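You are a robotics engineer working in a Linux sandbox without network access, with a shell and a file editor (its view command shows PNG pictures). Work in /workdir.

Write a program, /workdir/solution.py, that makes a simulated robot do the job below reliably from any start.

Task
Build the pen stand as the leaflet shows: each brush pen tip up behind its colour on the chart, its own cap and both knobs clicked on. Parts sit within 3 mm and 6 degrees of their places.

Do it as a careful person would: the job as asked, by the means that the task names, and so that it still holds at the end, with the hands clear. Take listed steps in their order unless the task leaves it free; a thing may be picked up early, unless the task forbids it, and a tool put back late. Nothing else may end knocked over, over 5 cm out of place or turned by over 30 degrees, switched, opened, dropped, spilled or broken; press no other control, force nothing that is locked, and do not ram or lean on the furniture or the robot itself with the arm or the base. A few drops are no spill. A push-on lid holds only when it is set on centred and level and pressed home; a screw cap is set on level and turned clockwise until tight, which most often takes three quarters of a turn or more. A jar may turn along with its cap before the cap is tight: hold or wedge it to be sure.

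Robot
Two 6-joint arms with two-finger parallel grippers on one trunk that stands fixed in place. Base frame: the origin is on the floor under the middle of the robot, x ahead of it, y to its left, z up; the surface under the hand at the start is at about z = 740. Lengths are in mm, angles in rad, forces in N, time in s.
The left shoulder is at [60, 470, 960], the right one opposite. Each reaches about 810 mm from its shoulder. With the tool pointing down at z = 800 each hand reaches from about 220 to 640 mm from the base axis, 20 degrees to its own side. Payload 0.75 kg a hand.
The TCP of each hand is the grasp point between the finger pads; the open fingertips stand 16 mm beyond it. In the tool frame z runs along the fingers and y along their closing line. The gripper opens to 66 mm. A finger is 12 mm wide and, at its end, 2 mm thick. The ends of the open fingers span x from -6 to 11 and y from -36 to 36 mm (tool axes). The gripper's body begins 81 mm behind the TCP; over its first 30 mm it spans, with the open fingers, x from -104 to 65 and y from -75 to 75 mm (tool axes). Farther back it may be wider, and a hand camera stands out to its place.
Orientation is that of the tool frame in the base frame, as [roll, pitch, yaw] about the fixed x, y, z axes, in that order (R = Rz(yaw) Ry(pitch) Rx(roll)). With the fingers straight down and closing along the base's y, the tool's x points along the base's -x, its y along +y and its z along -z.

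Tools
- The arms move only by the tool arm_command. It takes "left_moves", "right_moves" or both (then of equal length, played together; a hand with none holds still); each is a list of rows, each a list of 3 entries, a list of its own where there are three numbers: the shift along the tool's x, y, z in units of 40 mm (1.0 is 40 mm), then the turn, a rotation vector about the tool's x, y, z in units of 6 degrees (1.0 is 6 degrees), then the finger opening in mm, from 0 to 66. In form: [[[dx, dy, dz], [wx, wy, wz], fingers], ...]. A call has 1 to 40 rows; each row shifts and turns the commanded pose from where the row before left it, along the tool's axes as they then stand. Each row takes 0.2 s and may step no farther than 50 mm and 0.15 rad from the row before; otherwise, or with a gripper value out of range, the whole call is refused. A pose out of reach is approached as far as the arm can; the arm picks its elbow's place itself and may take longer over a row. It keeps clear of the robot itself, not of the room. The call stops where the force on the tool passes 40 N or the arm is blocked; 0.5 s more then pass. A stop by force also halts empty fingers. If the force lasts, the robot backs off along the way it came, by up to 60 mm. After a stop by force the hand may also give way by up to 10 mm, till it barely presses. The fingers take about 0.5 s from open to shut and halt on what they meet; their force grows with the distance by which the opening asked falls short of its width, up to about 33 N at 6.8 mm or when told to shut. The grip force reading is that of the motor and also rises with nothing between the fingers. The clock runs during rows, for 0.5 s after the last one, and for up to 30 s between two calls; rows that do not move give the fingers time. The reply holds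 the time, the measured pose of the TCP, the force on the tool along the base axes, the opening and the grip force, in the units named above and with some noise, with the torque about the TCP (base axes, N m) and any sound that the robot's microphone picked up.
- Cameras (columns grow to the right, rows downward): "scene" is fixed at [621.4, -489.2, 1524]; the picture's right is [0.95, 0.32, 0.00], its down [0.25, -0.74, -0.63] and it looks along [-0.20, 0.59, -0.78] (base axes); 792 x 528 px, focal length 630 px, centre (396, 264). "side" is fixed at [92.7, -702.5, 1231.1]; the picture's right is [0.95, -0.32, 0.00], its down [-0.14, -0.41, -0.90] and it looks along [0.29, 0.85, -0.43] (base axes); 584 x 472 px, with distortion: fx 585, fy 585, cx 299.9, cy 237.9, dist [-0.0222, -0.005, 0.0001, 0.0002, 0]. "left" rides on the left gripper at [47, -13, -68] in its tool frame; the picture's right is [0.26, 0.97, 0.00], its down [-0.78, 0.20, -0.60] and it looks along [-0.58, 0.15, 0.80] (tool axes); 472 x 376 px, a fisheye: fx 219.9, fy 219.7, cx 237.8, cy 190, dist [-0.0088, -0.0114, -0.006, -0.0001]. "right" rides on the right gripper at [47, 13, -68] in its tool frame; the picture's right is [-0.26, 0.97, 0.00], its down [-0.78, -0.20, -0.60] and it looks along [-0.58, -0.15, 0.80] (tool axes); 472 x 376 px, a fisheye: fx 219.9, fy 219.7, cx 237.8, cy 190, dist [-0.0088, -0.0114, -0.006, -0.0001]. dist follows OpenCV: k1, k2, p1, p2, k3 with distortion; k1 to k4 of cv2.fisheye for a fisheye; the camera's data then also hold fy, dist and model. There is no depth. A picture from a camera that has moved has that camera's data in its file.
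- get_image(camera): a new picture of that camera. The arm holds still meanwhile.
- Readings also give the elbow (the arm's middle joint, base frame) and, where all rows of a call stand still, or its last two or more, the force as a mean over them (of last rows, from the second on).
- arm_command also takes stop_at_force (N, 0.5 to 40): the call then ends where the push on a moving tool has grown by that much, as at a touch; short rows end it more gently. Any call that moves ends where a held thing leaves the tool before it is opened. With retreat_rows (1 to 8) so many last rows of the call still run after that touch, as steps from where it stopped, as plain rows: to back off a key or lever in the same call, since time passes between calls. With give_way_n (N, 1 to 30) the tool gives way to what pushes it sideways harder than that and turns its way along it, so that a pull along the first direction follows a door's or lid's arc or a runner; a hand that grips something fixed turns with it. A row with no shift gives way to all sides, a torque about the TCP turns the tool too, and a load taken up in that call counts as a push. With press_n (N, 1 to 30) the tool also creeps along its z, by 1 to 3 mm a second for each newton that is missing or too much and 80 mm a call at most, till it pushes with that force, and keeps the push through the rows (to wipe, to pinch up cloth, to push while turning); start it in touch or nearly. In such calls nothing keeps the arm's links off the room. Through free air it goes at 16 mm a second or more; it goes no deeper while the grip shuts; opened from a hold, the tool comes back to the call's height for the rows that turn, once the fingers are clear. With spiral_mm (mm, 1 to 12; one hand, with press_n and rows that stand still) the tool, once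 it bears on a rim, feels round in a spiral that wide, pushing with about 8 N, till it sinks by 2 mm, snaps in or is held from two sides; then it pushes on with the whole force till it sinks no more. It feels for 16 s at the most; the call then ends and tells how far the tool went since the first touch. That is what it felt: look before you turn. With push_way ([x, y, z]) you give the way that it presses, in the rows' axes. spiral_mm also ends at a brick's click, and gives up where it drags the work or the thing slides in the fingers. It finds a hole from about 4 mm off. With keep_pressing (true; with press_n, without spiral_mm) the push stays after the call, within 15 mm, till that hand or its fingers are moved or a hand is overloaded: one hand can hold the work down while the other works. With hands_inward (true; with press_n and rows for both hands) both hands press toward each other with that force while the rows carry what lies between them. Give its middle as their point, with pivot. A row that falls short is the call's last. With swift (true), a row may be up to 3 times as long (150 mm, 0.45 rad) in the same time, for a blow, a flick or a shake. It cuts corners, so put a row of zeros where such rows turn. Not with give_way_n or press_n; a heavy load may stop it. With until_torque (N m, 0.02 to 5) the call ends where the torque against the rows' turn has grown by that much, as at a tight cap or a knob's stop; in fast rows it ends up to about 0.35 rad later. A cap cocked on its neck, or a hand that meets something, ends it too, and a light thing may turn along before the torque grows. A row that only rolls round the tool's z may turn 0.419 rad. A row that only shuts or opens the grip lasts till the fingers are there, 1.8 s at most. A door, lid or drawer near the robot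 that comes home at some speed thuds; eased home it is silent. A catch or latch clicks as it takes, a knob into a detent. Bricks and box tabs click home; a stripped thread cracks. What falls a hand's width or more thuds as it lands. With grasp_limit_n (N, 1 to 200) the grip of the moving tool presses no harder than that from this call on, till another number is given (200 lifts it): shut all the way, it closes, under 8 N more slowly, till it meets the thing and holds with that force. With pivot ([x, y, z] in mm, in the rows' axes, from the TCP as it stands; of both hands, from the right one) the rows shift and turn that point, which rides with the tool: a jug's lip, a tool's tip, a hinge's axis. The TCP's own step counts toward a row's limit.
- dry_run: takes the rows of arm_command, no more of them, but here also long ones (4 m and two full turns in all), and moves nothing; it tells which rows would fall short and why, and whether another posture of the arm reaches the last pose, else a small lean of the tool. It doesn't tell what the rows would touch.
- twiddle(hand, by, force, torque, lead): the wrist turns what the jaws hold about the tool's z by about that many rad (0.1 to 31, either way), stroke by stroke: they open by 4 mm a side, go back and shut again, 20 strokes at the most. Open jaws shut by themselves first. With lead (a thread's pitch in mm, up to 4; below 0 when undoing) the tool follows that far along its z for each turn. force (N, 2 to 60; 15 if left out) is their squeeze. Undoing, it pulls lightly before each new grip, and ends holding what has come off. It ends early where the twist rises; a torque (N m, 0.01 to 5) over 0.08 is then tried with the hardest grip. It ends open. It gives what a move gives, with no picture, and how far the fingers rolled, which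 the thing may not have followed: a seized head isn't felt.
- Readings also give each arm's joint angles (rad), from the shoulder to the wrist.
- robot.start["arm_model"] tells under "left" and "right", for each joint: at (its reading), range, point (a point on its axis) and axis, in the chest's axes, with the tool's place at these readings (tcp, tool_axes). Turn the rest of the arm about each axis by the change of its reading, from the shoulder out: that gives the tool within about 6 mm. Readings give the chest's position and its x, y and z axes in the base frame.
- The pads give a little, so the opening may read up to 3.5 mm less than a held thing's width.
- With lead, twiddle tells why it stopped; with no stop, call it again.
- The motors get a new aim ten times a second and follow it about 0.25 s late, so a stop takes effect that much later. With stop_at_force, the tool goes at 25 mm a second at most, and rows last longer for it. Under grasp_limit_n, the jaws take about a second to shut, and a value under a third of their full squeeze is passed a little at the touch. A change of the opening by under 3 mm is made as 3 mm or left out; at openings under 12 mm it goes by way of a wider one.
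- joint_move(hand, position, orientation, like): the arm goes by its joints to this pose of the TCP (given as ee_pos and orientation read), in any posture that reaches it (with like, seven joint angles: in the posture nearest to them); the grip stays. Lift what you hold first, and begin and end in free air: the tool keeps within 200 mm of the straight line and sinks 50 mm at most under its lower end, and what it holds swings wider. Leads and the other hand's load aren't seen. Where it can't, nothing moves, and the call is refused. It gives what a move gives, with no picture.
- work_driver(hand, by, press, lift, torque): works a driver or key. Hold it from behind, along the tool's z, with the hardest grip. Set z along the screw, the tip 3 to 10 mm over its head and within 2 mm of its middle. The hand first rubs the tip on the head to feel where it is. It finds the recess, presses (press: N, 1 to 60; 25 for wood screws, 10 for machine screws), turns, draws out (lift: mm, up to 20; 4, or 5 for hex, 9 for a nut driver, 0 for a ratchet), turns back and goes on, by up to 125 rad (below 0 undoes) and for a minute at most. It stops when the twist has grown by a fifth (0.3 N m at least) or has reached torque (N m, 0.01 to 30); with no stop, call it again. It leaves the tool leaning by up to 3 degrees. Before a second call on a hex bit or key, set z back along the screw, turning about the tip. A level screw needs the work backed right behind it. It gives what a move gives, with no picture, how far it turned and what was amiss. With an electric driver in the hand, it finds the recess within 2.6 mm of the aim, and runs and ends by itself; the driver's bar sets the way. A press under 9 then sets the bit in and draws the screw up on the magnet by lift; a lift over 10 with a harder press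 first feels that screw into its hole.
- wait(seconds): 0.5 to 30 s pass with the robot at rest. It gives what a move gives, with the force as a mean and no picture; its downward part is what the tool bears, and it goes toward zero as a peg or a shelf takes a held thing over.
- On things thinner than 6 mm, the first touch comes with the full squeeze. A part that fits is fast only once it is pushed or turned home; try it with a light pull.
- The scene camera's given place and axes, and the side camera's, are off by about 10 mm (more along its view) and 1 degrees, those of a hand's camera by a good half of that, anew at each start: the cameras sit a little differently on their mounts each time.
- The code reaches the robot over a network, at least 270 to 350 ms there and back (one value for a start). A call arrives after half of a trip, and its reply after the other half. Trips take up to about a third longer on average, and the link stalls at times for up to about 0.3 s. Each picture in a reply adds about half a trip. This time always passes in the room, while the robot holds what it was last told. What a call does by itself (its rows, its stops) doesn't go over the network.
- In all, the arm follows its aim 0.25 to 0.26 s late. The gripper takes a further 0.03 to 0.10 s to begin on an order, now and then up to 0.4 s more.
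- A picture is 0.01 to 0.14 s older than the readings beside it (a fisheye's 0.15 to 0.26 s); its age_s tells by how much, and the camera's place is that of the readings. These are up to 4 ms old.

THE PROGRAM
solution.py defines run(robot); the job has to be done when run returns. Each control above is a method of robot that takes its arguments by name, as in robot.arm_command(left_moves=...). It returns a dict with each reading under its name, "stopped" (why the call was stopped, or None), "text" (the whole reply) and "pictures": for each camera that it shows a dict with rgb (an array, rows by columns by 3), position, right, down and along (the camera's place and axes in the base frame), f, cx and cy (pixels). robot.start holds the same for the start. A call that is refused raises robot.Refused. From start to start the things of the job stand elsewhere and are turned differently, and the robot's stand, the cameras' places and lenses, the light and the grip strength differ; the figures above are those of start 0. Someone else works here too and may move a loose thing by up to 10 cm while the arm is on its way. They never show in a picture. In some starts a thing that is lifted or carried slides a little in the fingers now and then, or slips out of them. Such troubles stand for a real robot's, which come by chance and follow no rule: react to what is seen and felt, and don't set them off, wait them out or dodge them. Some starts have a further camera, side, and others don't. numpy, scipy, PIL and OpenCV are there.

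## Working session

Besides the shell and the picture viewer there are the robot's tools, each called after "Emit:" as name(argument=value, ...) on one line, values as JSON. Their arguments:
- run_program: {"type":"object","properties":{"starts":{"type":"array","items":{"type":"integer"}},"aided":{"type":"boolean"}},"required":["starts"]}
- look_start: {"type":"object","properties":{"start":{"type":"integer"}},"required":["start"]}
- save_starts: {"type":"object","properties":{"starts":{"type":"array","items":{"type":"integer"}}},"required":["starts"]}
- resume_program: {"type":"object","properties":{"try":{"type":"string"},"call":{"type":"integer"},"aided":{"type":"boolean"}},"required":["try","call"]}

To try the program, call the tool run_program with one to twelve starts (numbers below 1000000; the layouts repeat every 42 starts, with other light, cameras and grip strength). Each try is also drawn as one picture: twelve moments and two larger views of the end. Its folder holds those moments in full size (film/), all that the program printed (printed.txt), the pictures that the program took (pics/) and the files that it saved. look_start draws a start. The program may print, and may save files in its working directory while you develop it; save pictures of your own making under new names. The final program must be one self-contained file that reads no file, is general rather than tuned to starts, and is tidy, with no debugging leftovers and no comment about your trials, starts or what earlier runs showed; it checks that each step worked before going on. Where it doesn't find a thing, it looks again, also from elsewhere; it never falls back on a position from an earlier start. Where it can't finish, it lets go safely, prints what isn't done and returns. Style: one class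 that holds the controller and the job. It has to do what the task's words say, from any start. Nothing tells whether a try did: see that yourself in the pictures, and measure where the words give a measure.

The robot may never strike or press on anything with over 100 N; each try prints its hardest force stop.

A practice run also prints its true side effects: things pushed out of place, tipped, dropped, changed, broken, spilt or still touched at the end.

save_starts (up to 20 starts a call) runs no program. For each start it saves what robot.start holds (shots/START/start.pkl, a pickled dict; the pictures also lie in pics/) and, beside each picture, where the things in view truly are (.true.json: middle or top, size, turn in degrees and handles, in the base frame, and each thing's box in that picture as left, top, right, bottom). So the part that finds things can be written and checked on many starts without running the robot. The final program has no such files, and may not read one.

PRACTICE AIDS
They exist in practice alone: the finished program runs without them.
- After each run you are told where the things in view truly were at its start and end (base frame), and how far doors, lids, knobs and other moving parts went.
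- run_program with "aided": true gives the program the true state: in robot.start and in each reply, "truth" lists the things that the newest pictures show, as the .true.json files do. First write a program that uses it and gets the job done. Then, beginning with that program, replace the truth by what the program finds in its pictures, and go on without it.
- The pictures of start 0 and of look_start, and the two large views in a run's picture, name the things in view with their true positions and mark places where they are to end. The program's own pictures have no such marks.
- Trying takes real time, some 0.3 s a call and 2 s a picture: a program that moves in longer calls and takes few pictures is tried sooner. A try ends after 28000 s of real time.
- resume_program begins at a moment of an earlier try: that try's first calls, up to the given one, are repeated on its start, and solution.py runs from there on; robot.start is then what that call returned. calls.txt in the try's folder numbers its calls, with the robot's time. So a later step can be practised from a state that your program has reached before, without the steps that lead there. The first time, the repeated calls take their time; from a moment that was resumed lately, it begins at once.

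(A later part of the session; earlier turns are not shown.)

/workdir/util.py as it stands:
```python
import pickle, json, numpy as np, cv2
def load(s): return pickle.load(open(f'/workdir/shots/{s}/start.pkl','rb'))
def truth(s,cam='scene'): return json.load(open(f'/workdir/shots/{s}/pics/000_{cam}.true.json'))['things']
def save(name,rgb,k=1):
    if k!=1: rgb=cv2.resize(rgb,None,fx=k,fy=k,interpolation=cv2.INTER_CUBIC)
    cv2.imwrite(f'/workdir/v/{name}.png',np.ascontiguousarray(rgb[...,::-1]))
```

View /workdir/v/g0.png

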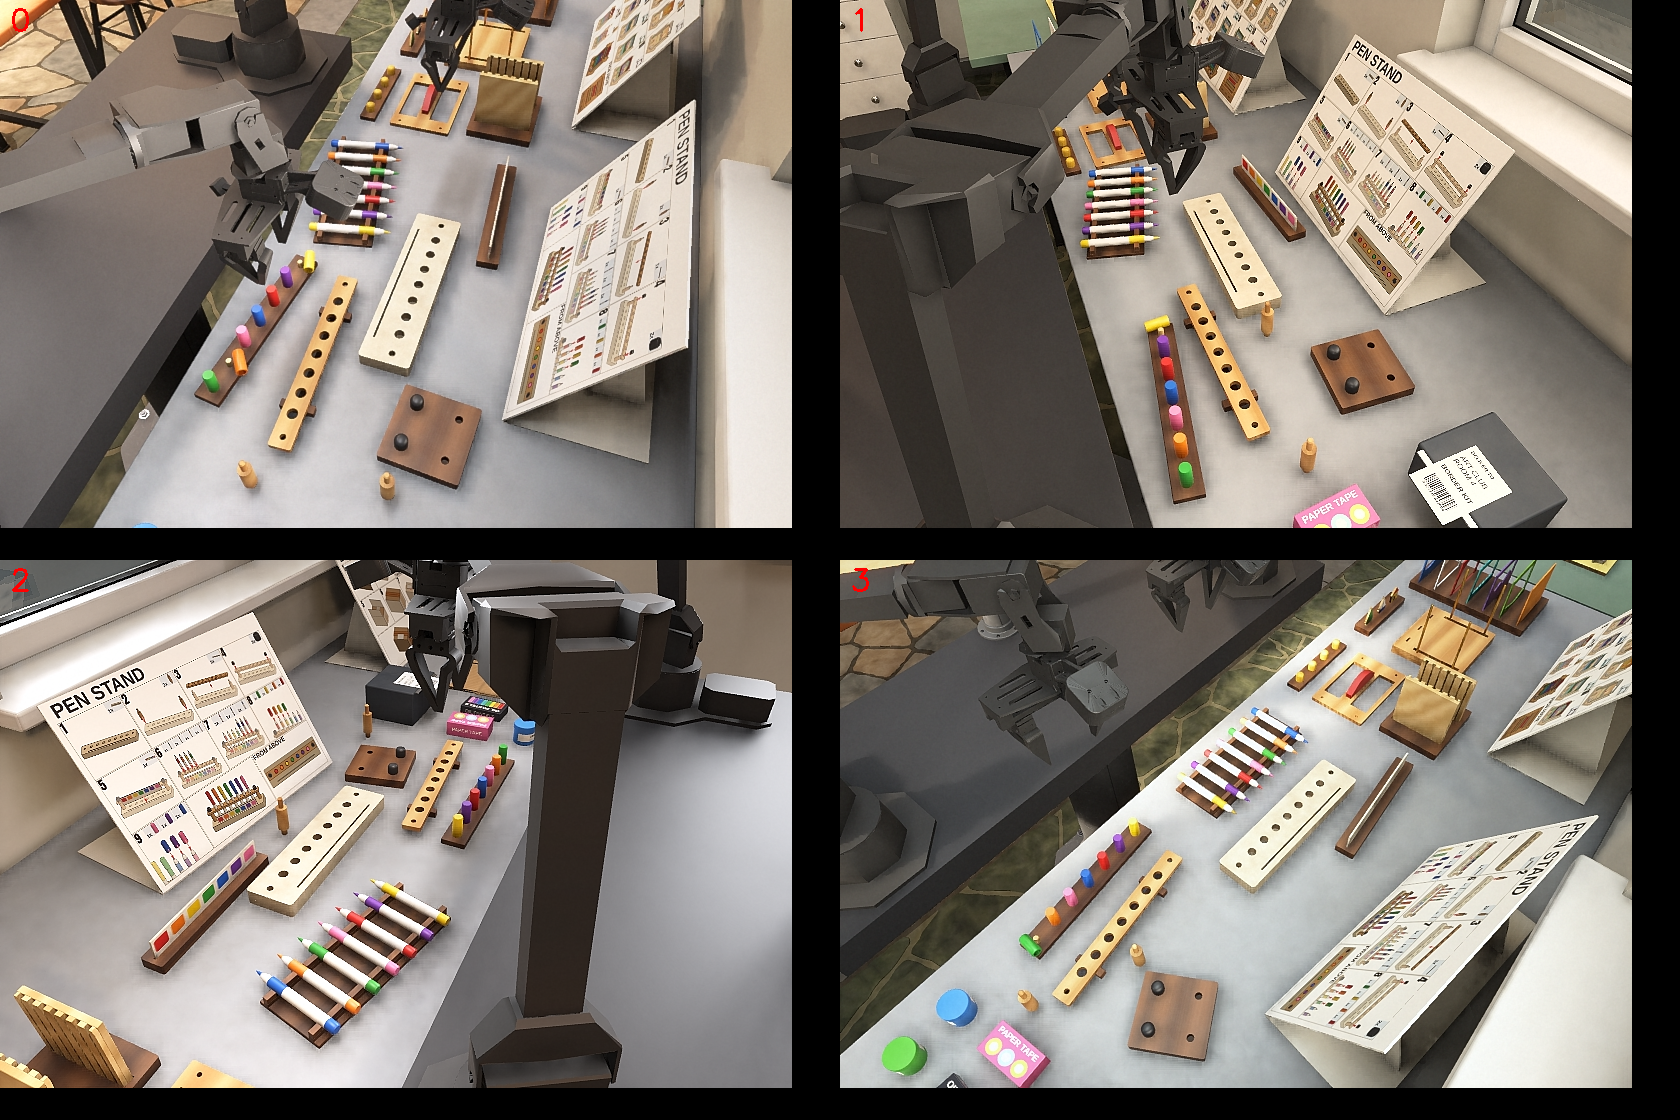

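View /workdir/v/g1.png

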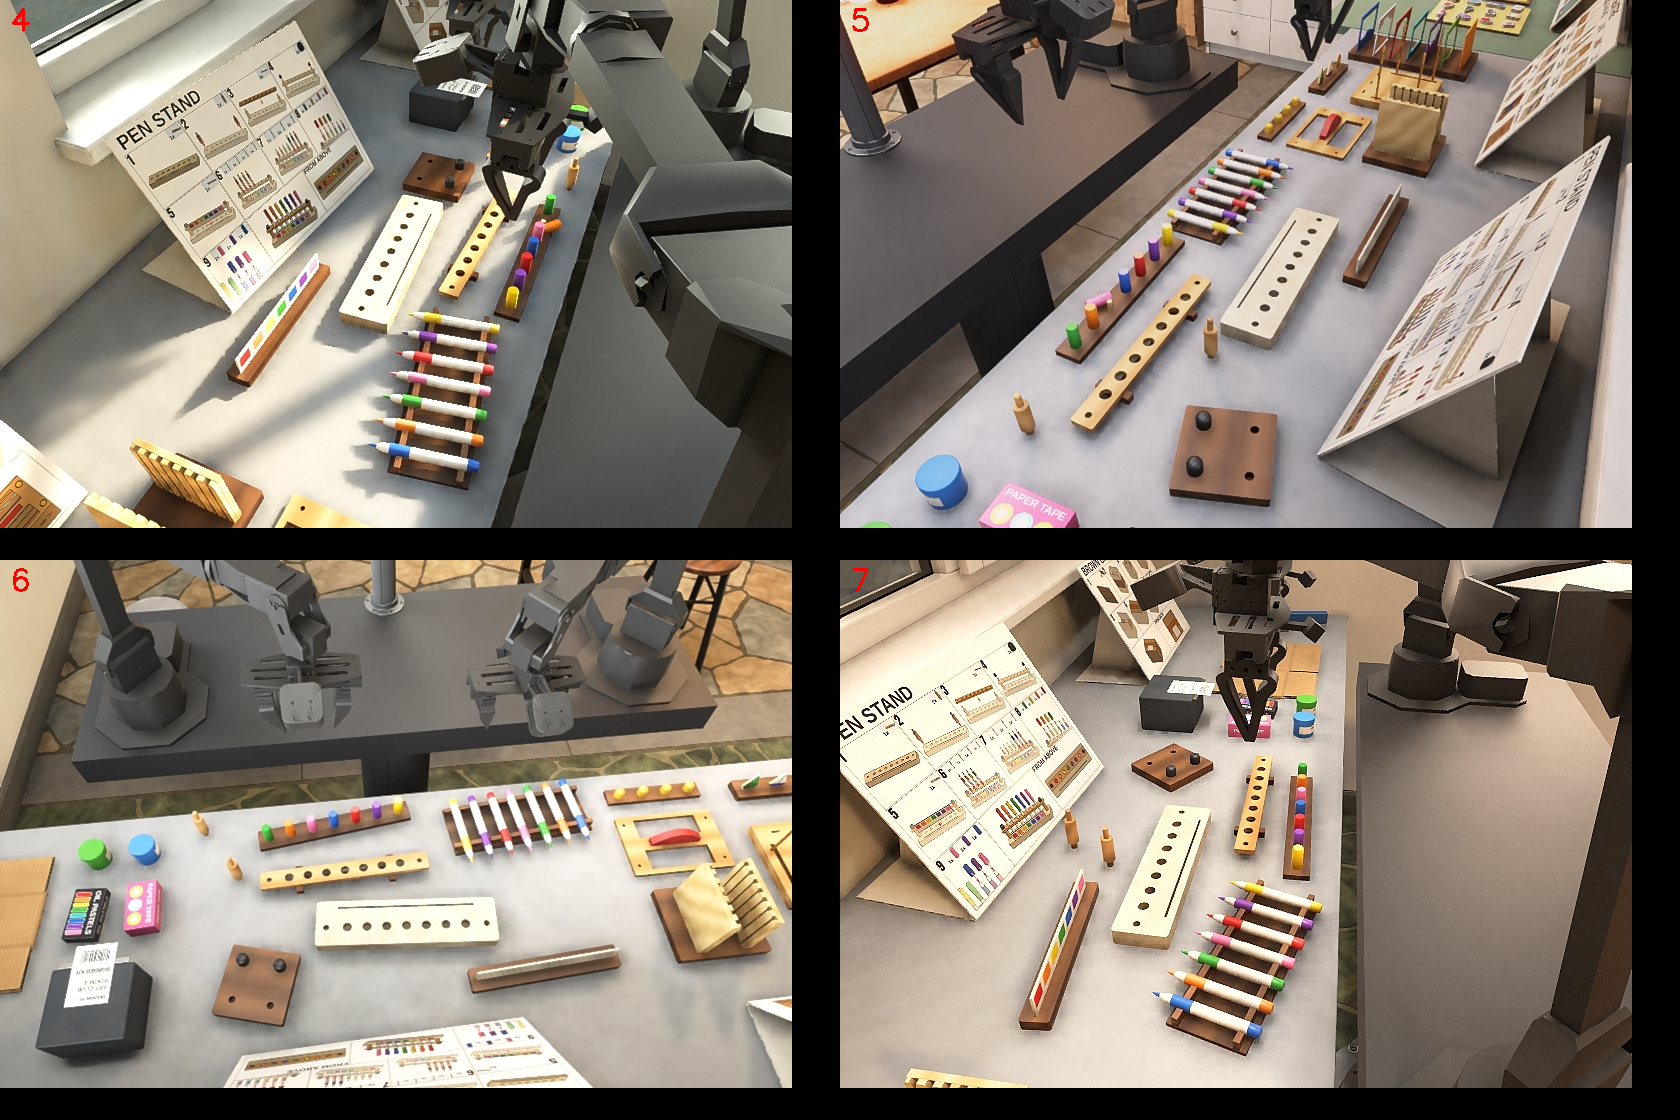

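Emit:
save_starts(starts=[40,41,42,43,44,45,46,47,48,49,50,51,52,53,54,55,56,57,58,59])

```text
shots/40: start.pkl, pics/000_scene.true.json, pics/000_right.true.json, pics/000_left.true.json, pics/000_side.true.json
shots/41: start.pkl, pics/000_scene.true.json, pics/000_right.true.json, pics/000_left.true.json, pics/000_side.true.json
shots/42: start.pkl, pics/000_scene.true.json, pics/000_right.true.json, pics/000_left.true.json, pics/000_side.true.json
shots/43: start.pkl, pics/000_scene.true.json, pics/000_right.true.json, pics/000_left.true.json, pics/000_side.true.json
shots/44: start.pkl, pics/000_scene.true.json, pics/000_right.true.json, pics/000_left.true.json, pics/000_side.true.json
shots/45: start.pkl, pics/000_scene.true.json, pics/000_right.true.json, pics/000_left.true.json, pics/000_side.true.json
shots/46: start.pkl, pics/000_scene.true.json, pics/000_right.true.json, pics/000_left.true.json, pics/000_side.true.json
shots/47: start.pkl, pics/000_scene.true.json, pics/000_right.true.json, pics/000_left.true.json, pics/000_side.true.json
shots/48: start.pkl, pics/000_scene.true.json, pics/000_right.true.json, pics/000_left.true.json, pics/000_side.true.json
shots/49: start.pkl, pics/000_scene.true.json, pics/000_right.true.json, pics/000_left.true.json, pics/000_side.true.json
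shots/50: start.pkl, pics/000_scene.true.json, pics/000_right.true.json, pics/000_left.true.json, pics/000_side.true.json
shots/51: start.pkl, pics/000_scene.true.json, pics/000_right.true.json, pics/000_left.true.json, pics/000_side.true.json
shots/52: start.pkl, pics/000_scene.true.json, pics/000_right.true.json, pics/000_left.true.json, pics/000_side.true.json
shots/53: start.pkl, pics/000_scene.true.json, pics/000_right.true.json, pics/000_left.true.json, pics/000_side.true.json
shots/54: start.pkl, pics/000_scene.true.json, pics/000_right.true.json, pics/000_left.true.json, pics/000_side.true.json
shots/55: start.pkl, pics/000_scene.true.json, pics/000_right.true.json, pics/000_left.true.json, pics/000_side.true.json
shots/56: start.pkl, pics/000_scene.true.json, pics/000_right.true.json, pics/000_left.true.json, pics/000_side.true.json
shots/57: start.pkl, pics/000_scene.true.json, pics/000_right.true.json, pics/000_left.true.json, pics/000_side.true.json
shots/58: start.pkl, pics/000_scene.true.json, pics/000_right.true.json, pics/000_left.true.json, pics/000_side.true.json
shots/59: start.pkl, pics/000_scene.true.json, pics/000_right.true.json, pics/000_left.true.json, pics/000_side.true.json
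```

```bash
cd /workdir; python3 -c "
from util import *
for s in range(44):
    T={}
    for cam in load(s)['pictures']:
        for t in truth(s,cam):
            T[(t['name'],tuple(t['centre']))]=t
    o=f'{s}: '
    for (n,c),t in T.items():
        if n.endswith('brush pen') and not n.startswith('pink'): continue
        n=n.replace('brush pen','').replace('pen stand ','').replace('pillar knob','K').replace('pillar','P').replace('pen deck','D').replace('colour chart','C')
        o+=f\"{n}{[int(x) for x in c[:2]]}{int(t['yaw'])}{'T' if t['tilt'] else ''} \".replace(', ',',')
    print(o)
"
```

```text
0: foot[468,84]-91 P[360,-270]94 P[529,-232]-72 D[371,-77]-88 C[559,287]-86 pink [311,271]-78T K[530,-108]-93 K[526,-168]-93 red  cap[272,-7]-97 orange  cap[272,-121]157T 
1: foot[455,17]-92 P[442,-174]-119 P[395,-393]-136 D[357,-190]-90 C[580,125]-88 pink [318,211]-106T K[507,-259]-95 K[502,-319]-95 red  cap[279,-197]-100 orange  cap[258,-315]-100 
2: foot[478,84]-91 P[556,73]114 P[574,-270]28 D[380,-149]-84 C[555,265]-90 pink [330,256]-104T K[461,-145]-79 K[472,-204]-79 red  cap[294,-107]-90 orange  cap[294,-227]-90 
3: foot[506,37]88 P[407,-459]147 P[480,-313]28 D[416,-286]-82 C[601,168]-85 pink [357,95]-90T K[533,-327]-60 K[563,-379]-60 red  cap[318,-230]-84 orange  cap[331,-349]-84 
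4: foot[469,-38]-86 P[249,-345]-110 P[397,-320]-118 D[354,-135]-93 C[574,144]-90 pink [318,165]-80T K[452,-249]-88 K[454,-309]-88 red  cap[268,-92]-90 orange  cap[254,-205]40T 
5: foot[511,113]-87 P[490,-76]-40 P[358,-279]-30 D[413,-107]-89 C[608,264]-90 pink [346,263]-88T K[540,-183]-69 K[562,-239]-69 red  cap[321,10]-88 orange  cap[324,-110]-88 
6: foot[517,-38]-95 P[396,-317]65 P[297,-382]144 D[411,-131]-88 C[615,169]-87 pink [343,191]-84T K[569,-242]-105 K[554,-300]-105 red  cap[303,-105]-82 orange  cap[320,-224]-82 
7: foot[452,51]-90 P[613,8]-69 P[543,43]-142 D[346,-147]-89 C[547,221]-84 pink [318,196]-105T K[507,-204]-124 K[473,-253]-124 red  cap[266,-65]-88 orange  cap[270,-185]-88 
8: foot[517,70]-90 P[269,-290]151 P[432,-351]165 D[426,-171]-97 C[599,240]-87 pink [367,183]-97T K[583,-212]-102 K[571,-271]-102 red  cap[317,-100]-90 orange  cap[317,-220]-90 
9: foot[513,-28]-86 P[651,16]105 P[539,-440]154T D[407,-211]-97 C[622,164]-101 pink [378,174]-96T K[526,-280]-118 K[498,-333]-118 red  cap[304,-160]-95 orange  cap[276,-271]-77T 
10: foot[460,63]-86 P[599,-59]101 P[606,52]90 D[362,-144]-86 C[595,210]-109 pink [318,226]-85T K[554,-138]-126 K[518,-186]-126 red  cap[267,-78]-83 orange  cap[281,-198]-83 
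11: foot[562,66]-91 P[616,-285]66 P[662,-179]118 D[460,-192]-87 C[676,141]-90 pink [384,149]-90T K[545,-159]-92 K[543,-219]-92 red  cap[374,-146]-101 orange  cap[352,-264]-101 
12: foot[557,6]-92 P[648,4]-164 P[474,-399]-128 D[462,-176]-88 C[650,168]-86 pink [389,163]-93T K[555,-244]-69 K[577,-300]-69 red  cap[363,-94]-90 orange  cap[364,-214]-90 
13: foot[514,124]-92 P[586,1]-17 P[740,-174]33 D[392,-77]-82 C[623,330]-79 pink [359,323]-97T K[594,-69]-100 K[583,-128]-100 red  cap[313,-31]-90 orange  cap[312,-151]-90 
14: foot[460,50]-86 P[586,-296]69 P[620,-235]2 D[354,-121]-92 C[587,294]-82 pink [303,211]-95T K[454,-157]-82 K[462,-217]-82 red  cap[258,-114]-86 orange  cap[282,-229]173T 
15: foot[571,70]-91 P[644,46]-107 P[737,-143]-90 D[447,-19]-97 C[655,303]-88 pink [435,292]-97T K[573,-191]-78 K[586,-250]-78 red  cap[342,-101]164T orange  cap[361,-225]-88 
16: foot[455,70]-92 P[332,-311]8 P[413,-303]2 D[354,-90]-88 C[568,296]-102 pink [307,242]-83T K[471,-198]-75 K[486,-256]-75 red  cap[240,-87]-90 orange  cap[239,-207]-90 
17: foot[525,25]-90 P[394,44]62 P[616,-98]-148 D[404,-139]-90 C[628,241]-77 pink [391,211]-104T K[498,-198]-89 K[499,-258]-89 red  cap[315,-155]58T orange  cap[297,-267]-94 
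18: foot[500,39]-90 P[322,-303]-91 P[474,-220]8 D[410,-141]-93 C[594,191]-91 pink [360,200]-92T K[532,-158]-91 K[531,-218]-91 red  cap[320,-52]-98 orange  cap[303,-171]-98 
19: foot[565,100]-89 P[517,-305]-81 P[660,-302]-94 D[470,-129]-85 C[677,214]-91 pink [422,222]-107T K[571,-143]-78 K[584,-201]-78 red  cap[379,-85]162T orange  cap[359,-204]-91 
20: foot[573,-33]-91 P[681,-94]68 P[531,-219]-53 D[454,-190]-93 C[664,175]-88 pink [414,109]-84T K[599,-243]-76 K[613,-302]-76 red  cap[386,-171]-89 orange  cap[388,-291]-89 
21: foot[475,-13]-87 P[450,-194]-68 P[574,-159]158 D[360,-186]-94 C[602,120]-91 pink [296,112]-83T K[510,-254]-103 K[497,-312]-103 red  cap[258,-161]-80 orange  cap[279,-279]-80 
22: foot[460,82]-89 P[617,50]150 P[570,-7]-61 D[368,-80]-83 C[586,206]-117 pink [291,223]-83T K[502,-173]-97 K[495,-233]-97 red  cap[256,-63]-85 orange  cap[267,-183]-85 
23: foot[521,45]-88 P[721,-278]25 P[314,-355]58 D[378,-141]-82 C[670,203]-93 pink [377,262]-90T K[520,-179]-119 K[491,-231]-119 red  cap[290,-112]-86 orange  cap[298,-232]-86 
24: foot[561,92]-94 P[453,-312]-96 P[640,87]-150 D[462,-89]-89 C[662,269]-91 pink [421,210]-100T K[596,-143]-120 K[566,-195]-120 red  cap[381,-74]-89 orange  cap[383,-194]-89 
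25: foot[514,34]-88 P[533,-340]-53 P[477,-250]-150 D[399,-89]-99 C[619,189]-88 pink [329,219]-88T K[547,-216]-89 K[549,-276]-89 red  cap[301,-59]-94 orange  cap[292,-178]-94 
26: foot[472,34]-94 P[306,-339]-126 P[519,-314]-100 D[350,-157]-91 C[556,263]-90 pink [294,217]-97T K[474,-174]-99 K[465,-233]-99 red  cap[280,-35]-92 orange  cap[276,-155]-92 
27: foot[462,62]-89 P[557,8]56 P[500,-156]-175 D[363,-146]-95 C[559,221]-93 pink [302,167]-85T K[488,-225]-85 K[494,-285]-85 red  cap[250,-84]-83 orange  cap[265,-203]-83 
28: foot[528,8]-89 P[682,-211]-43 P[430,61]59 D[404,-191]-85 C[607,214]-89 pink [372,245]-92T K[491,-228]-61 K[520,-280]-61 red  cap[307,-97]-88 orange  cap[319,-203]-101T 
29: foot[465,125]-96 P[584,6]42 P[595,-162]1 D[361,-59]-86 C[615,267]-88 pink [306,301]-86T K[455,-115]-83 K[463,-175]-83 red  cap[274,31]-89 orange  cap[276,-89]-89 
30: foot[475,101]93 P[556,7]-77 P[624,1]-130 D[382,-62]-88 C[590,292]-79 pink [319,309]-77T K[550,-168]-81 K[559,-227]-81 red  cap[281,-21]-91 orange  cap[280,-141]-91 
31: foot[515,62]-84 P[621,25]102 P[519,-270]171 D[407,-139]-91 C[645,228]-101 pink [345,169]-84T K[599,-145]-100 K[589,-204]-100 red  cap[317,-129]-98 orange  cap[300,-248]-98 
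32: foot[517,131]-85 P[628,-172]128 P[502,-51]96 D[407,-40]-90 C[612,215]-86 pink [343,331]-97T K[486,-132]-72 K[504,-189]-72 red  cap[333,77]-96 orange  cap[321,-43]-96 
33: foot[404,-11]-89 P[658,-211]51 P[518,-2]-139 D[320,-161]-91 C[503,156]-90 pink [269,165]-93T K[396,-287]-71 K[415,-344]-71 red  cap[233,-170]-88 orange  cap[237,-290]-88 
34: foot[518,-40]-86 P[714,-308]144 P[491,-266]123 D[415,-264]-92 C[631,143]-83 pink [378,108]-103T K[489,-350]-75 K[504,-408]-75 red  cap[325,-262]-94 orange  cap[318,-382]-94 
35: foot[561,-52]-94 P[500,-382]158 P[511,-236]-172 D[441,-197]-91 C[648,102]-93 pink [387,109]-95T K[563,-342]-83 K[570,-401]-83 red  cap[356,-199]-84 orange  cap[317,-325]-2T 
36: foot[517,-18]-90 P[584,-150]-154 P[669,-217]174 D[408,-237]-84 C[606,108]-84 pink [377,149]-107T K[514,-254]-108 K[496,-311]-108 red  cap[304,-148]-84 orange  cap[316,-267]-84 
37: foot[472,81]-87 P[413,-143]127 P[496,-94]-86 D[357,-90]-90 C[570,153]-87 pink [297,247]-84T K[481,-147]-94 K[477,-207]-94 red  cap[275,-111]-98 orange  cap[301,-216]-16T 
38: foot[512,38]-94 P[610,-316]130 P[369,-343]-138 D[393,-156]-88 C[607,239]-96 pink [368,192]-103T K[480,-191]-79 K[491,-250]-79 red  cap[313,-82]-85 orange  cap[323,-201]-85 
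39: foot[566,120]-88 P[560,-77]-84 P[652,-25]167 D[447,-133]-76 C[652,197]-87 pink [407,224]-104T K[567,-180]-70 K[587,-237]-70 red  cap[327,-80]112T orange  cap[352,-208]-87 
40: foot[471,138]-90 P[349,84]172 P[472,-87]49 D[357,-90]-90 C[559,292]-91 pink [293,254]-87T K[512,-169]-121 K[481,-221]-121 red  cap[262,-35]-84 orange  cap[275,-154]-84 
41: foot[468,18]-90 P[292,-300]158 P[426,-298]-64 D[371,-123]-85 C[564,178]-86 pink [344,182]-98T K[498,-209]-88 K[500,-269]-88 red  cap[282,-68]-92 orange  cap[278,-188]-92 
42: foot[468,84]-91 P[360,-270]94 P[529,-232]-72 D[371,-77]-88 C[559,287]-86 pink [311,271]-78T K[530,-108]-93 K[526,-168]-93 red  cap[272,-7]-97 orange  cap[272,-121]157T 
43: foot[455,17]-92 P[442,-174]-119 P[395,-393]-136 D[357,-190]-90 C[580,125]-88 pink [318,211]-106T K[507,-259]-95 K[502,-319]-95 red  cap[279,-197]-100 orange  cap[258,-315]-100 
```

```bash
cd /workdir; cat >> util.py <<'E'
def proj(p,X):
    X=np.asarray(X,float)-p['position']
    x,y,z=X@p['right'],X@p['down'],X@p['along']
    if p.get('model')=='fisheye':
        r=np.hypot(x,y)+1e-9; t=np.arctan2(r,z); k=p['dist']
        d=t*(1+k[0]*t**2+k[1]*t**4+k[2]*t**6+k[3]*t**8)/r
        return np.stack([p['cx']+p['f']*x*d,p['cy']+p['fy']*y*d],-1)
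    x,y=x/z,y/z
    if 'dist' in p:
        k=p['dist']; r2=x*x+y*y; d=1+k[0]*r2+k[1]*r2*r2+k[4]*r2**3
        x,y=x*d+2*k[2]*x*y+k[3]*(r2+2*x*x),y*d+k[2]*(r2+2*y*y)+2*k[3]*x*y
    return np.stack([p['cx']+p['f']*x,p['cy']+p.get('fy',p['f'])*y],-1)
def ortho(p,z=752,x0=180,x1=800,y0=-520,y1=500,res=1.0):
    xs=np.arange(x1,x0,-res); ys=np.arange(y1,y0,-res)
    X=np.stack([np.repeat(xs[:,None],len(ys),1),np.repeat(ys[None],len(xs),0),np.full((len(xs),len(ys)),z)],-1)
    uv=proj(p,X).astype(np.float32)
    return cv2.remap(p['rgb'],uv[...,0],uv[...,1],cv2.INTER_CUBIC)
E
python3 -c "
from util import *
for g in range(4):
    ims=[]
    for s in range(8+9*g,17+9*g):
        o=ortho(load(s)['pictures']['scene'],res=1.6)
        cv2.putText(o,str(s),(10,30),0,1,(255,0,0),2)
        ims.append(o)
    save(f'g{g}',np.vstack([np.hstack(ims[i:i+3]) for i in (0,3,6)]))
for s in range(60):
    st=load(s); print(s,len(st['pictures']),end='; ')
"
```

```text
0 4; 1 4; 2 4; 3 4; 4 4; 5 4; 6 4; 7 4; 8 4; 9 4; 10 4; 11 4; 12 4; 13 4; 14 4; 15 4; 16 4; 17 4; 18 4; 19 4; 20 4; 21 4; 22 4; 23 4; 24 4; 25 4; 26 4; 27 4; 28 4; 29 4; 30 4; 31 4; 32 4; 33 4; 34 4; 35 4; 36 4; 37 4; 38 4; 39 4; 40 4; 41 4; 42 4; 43 4; 44 4; 45 4; 46 4; 47 4; 48 4; 49 4; 50 4; 51 4; 52 4; 53 4; 54 4; 55 4; 56 4; 57 4; 58 4; 59 4; 
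```

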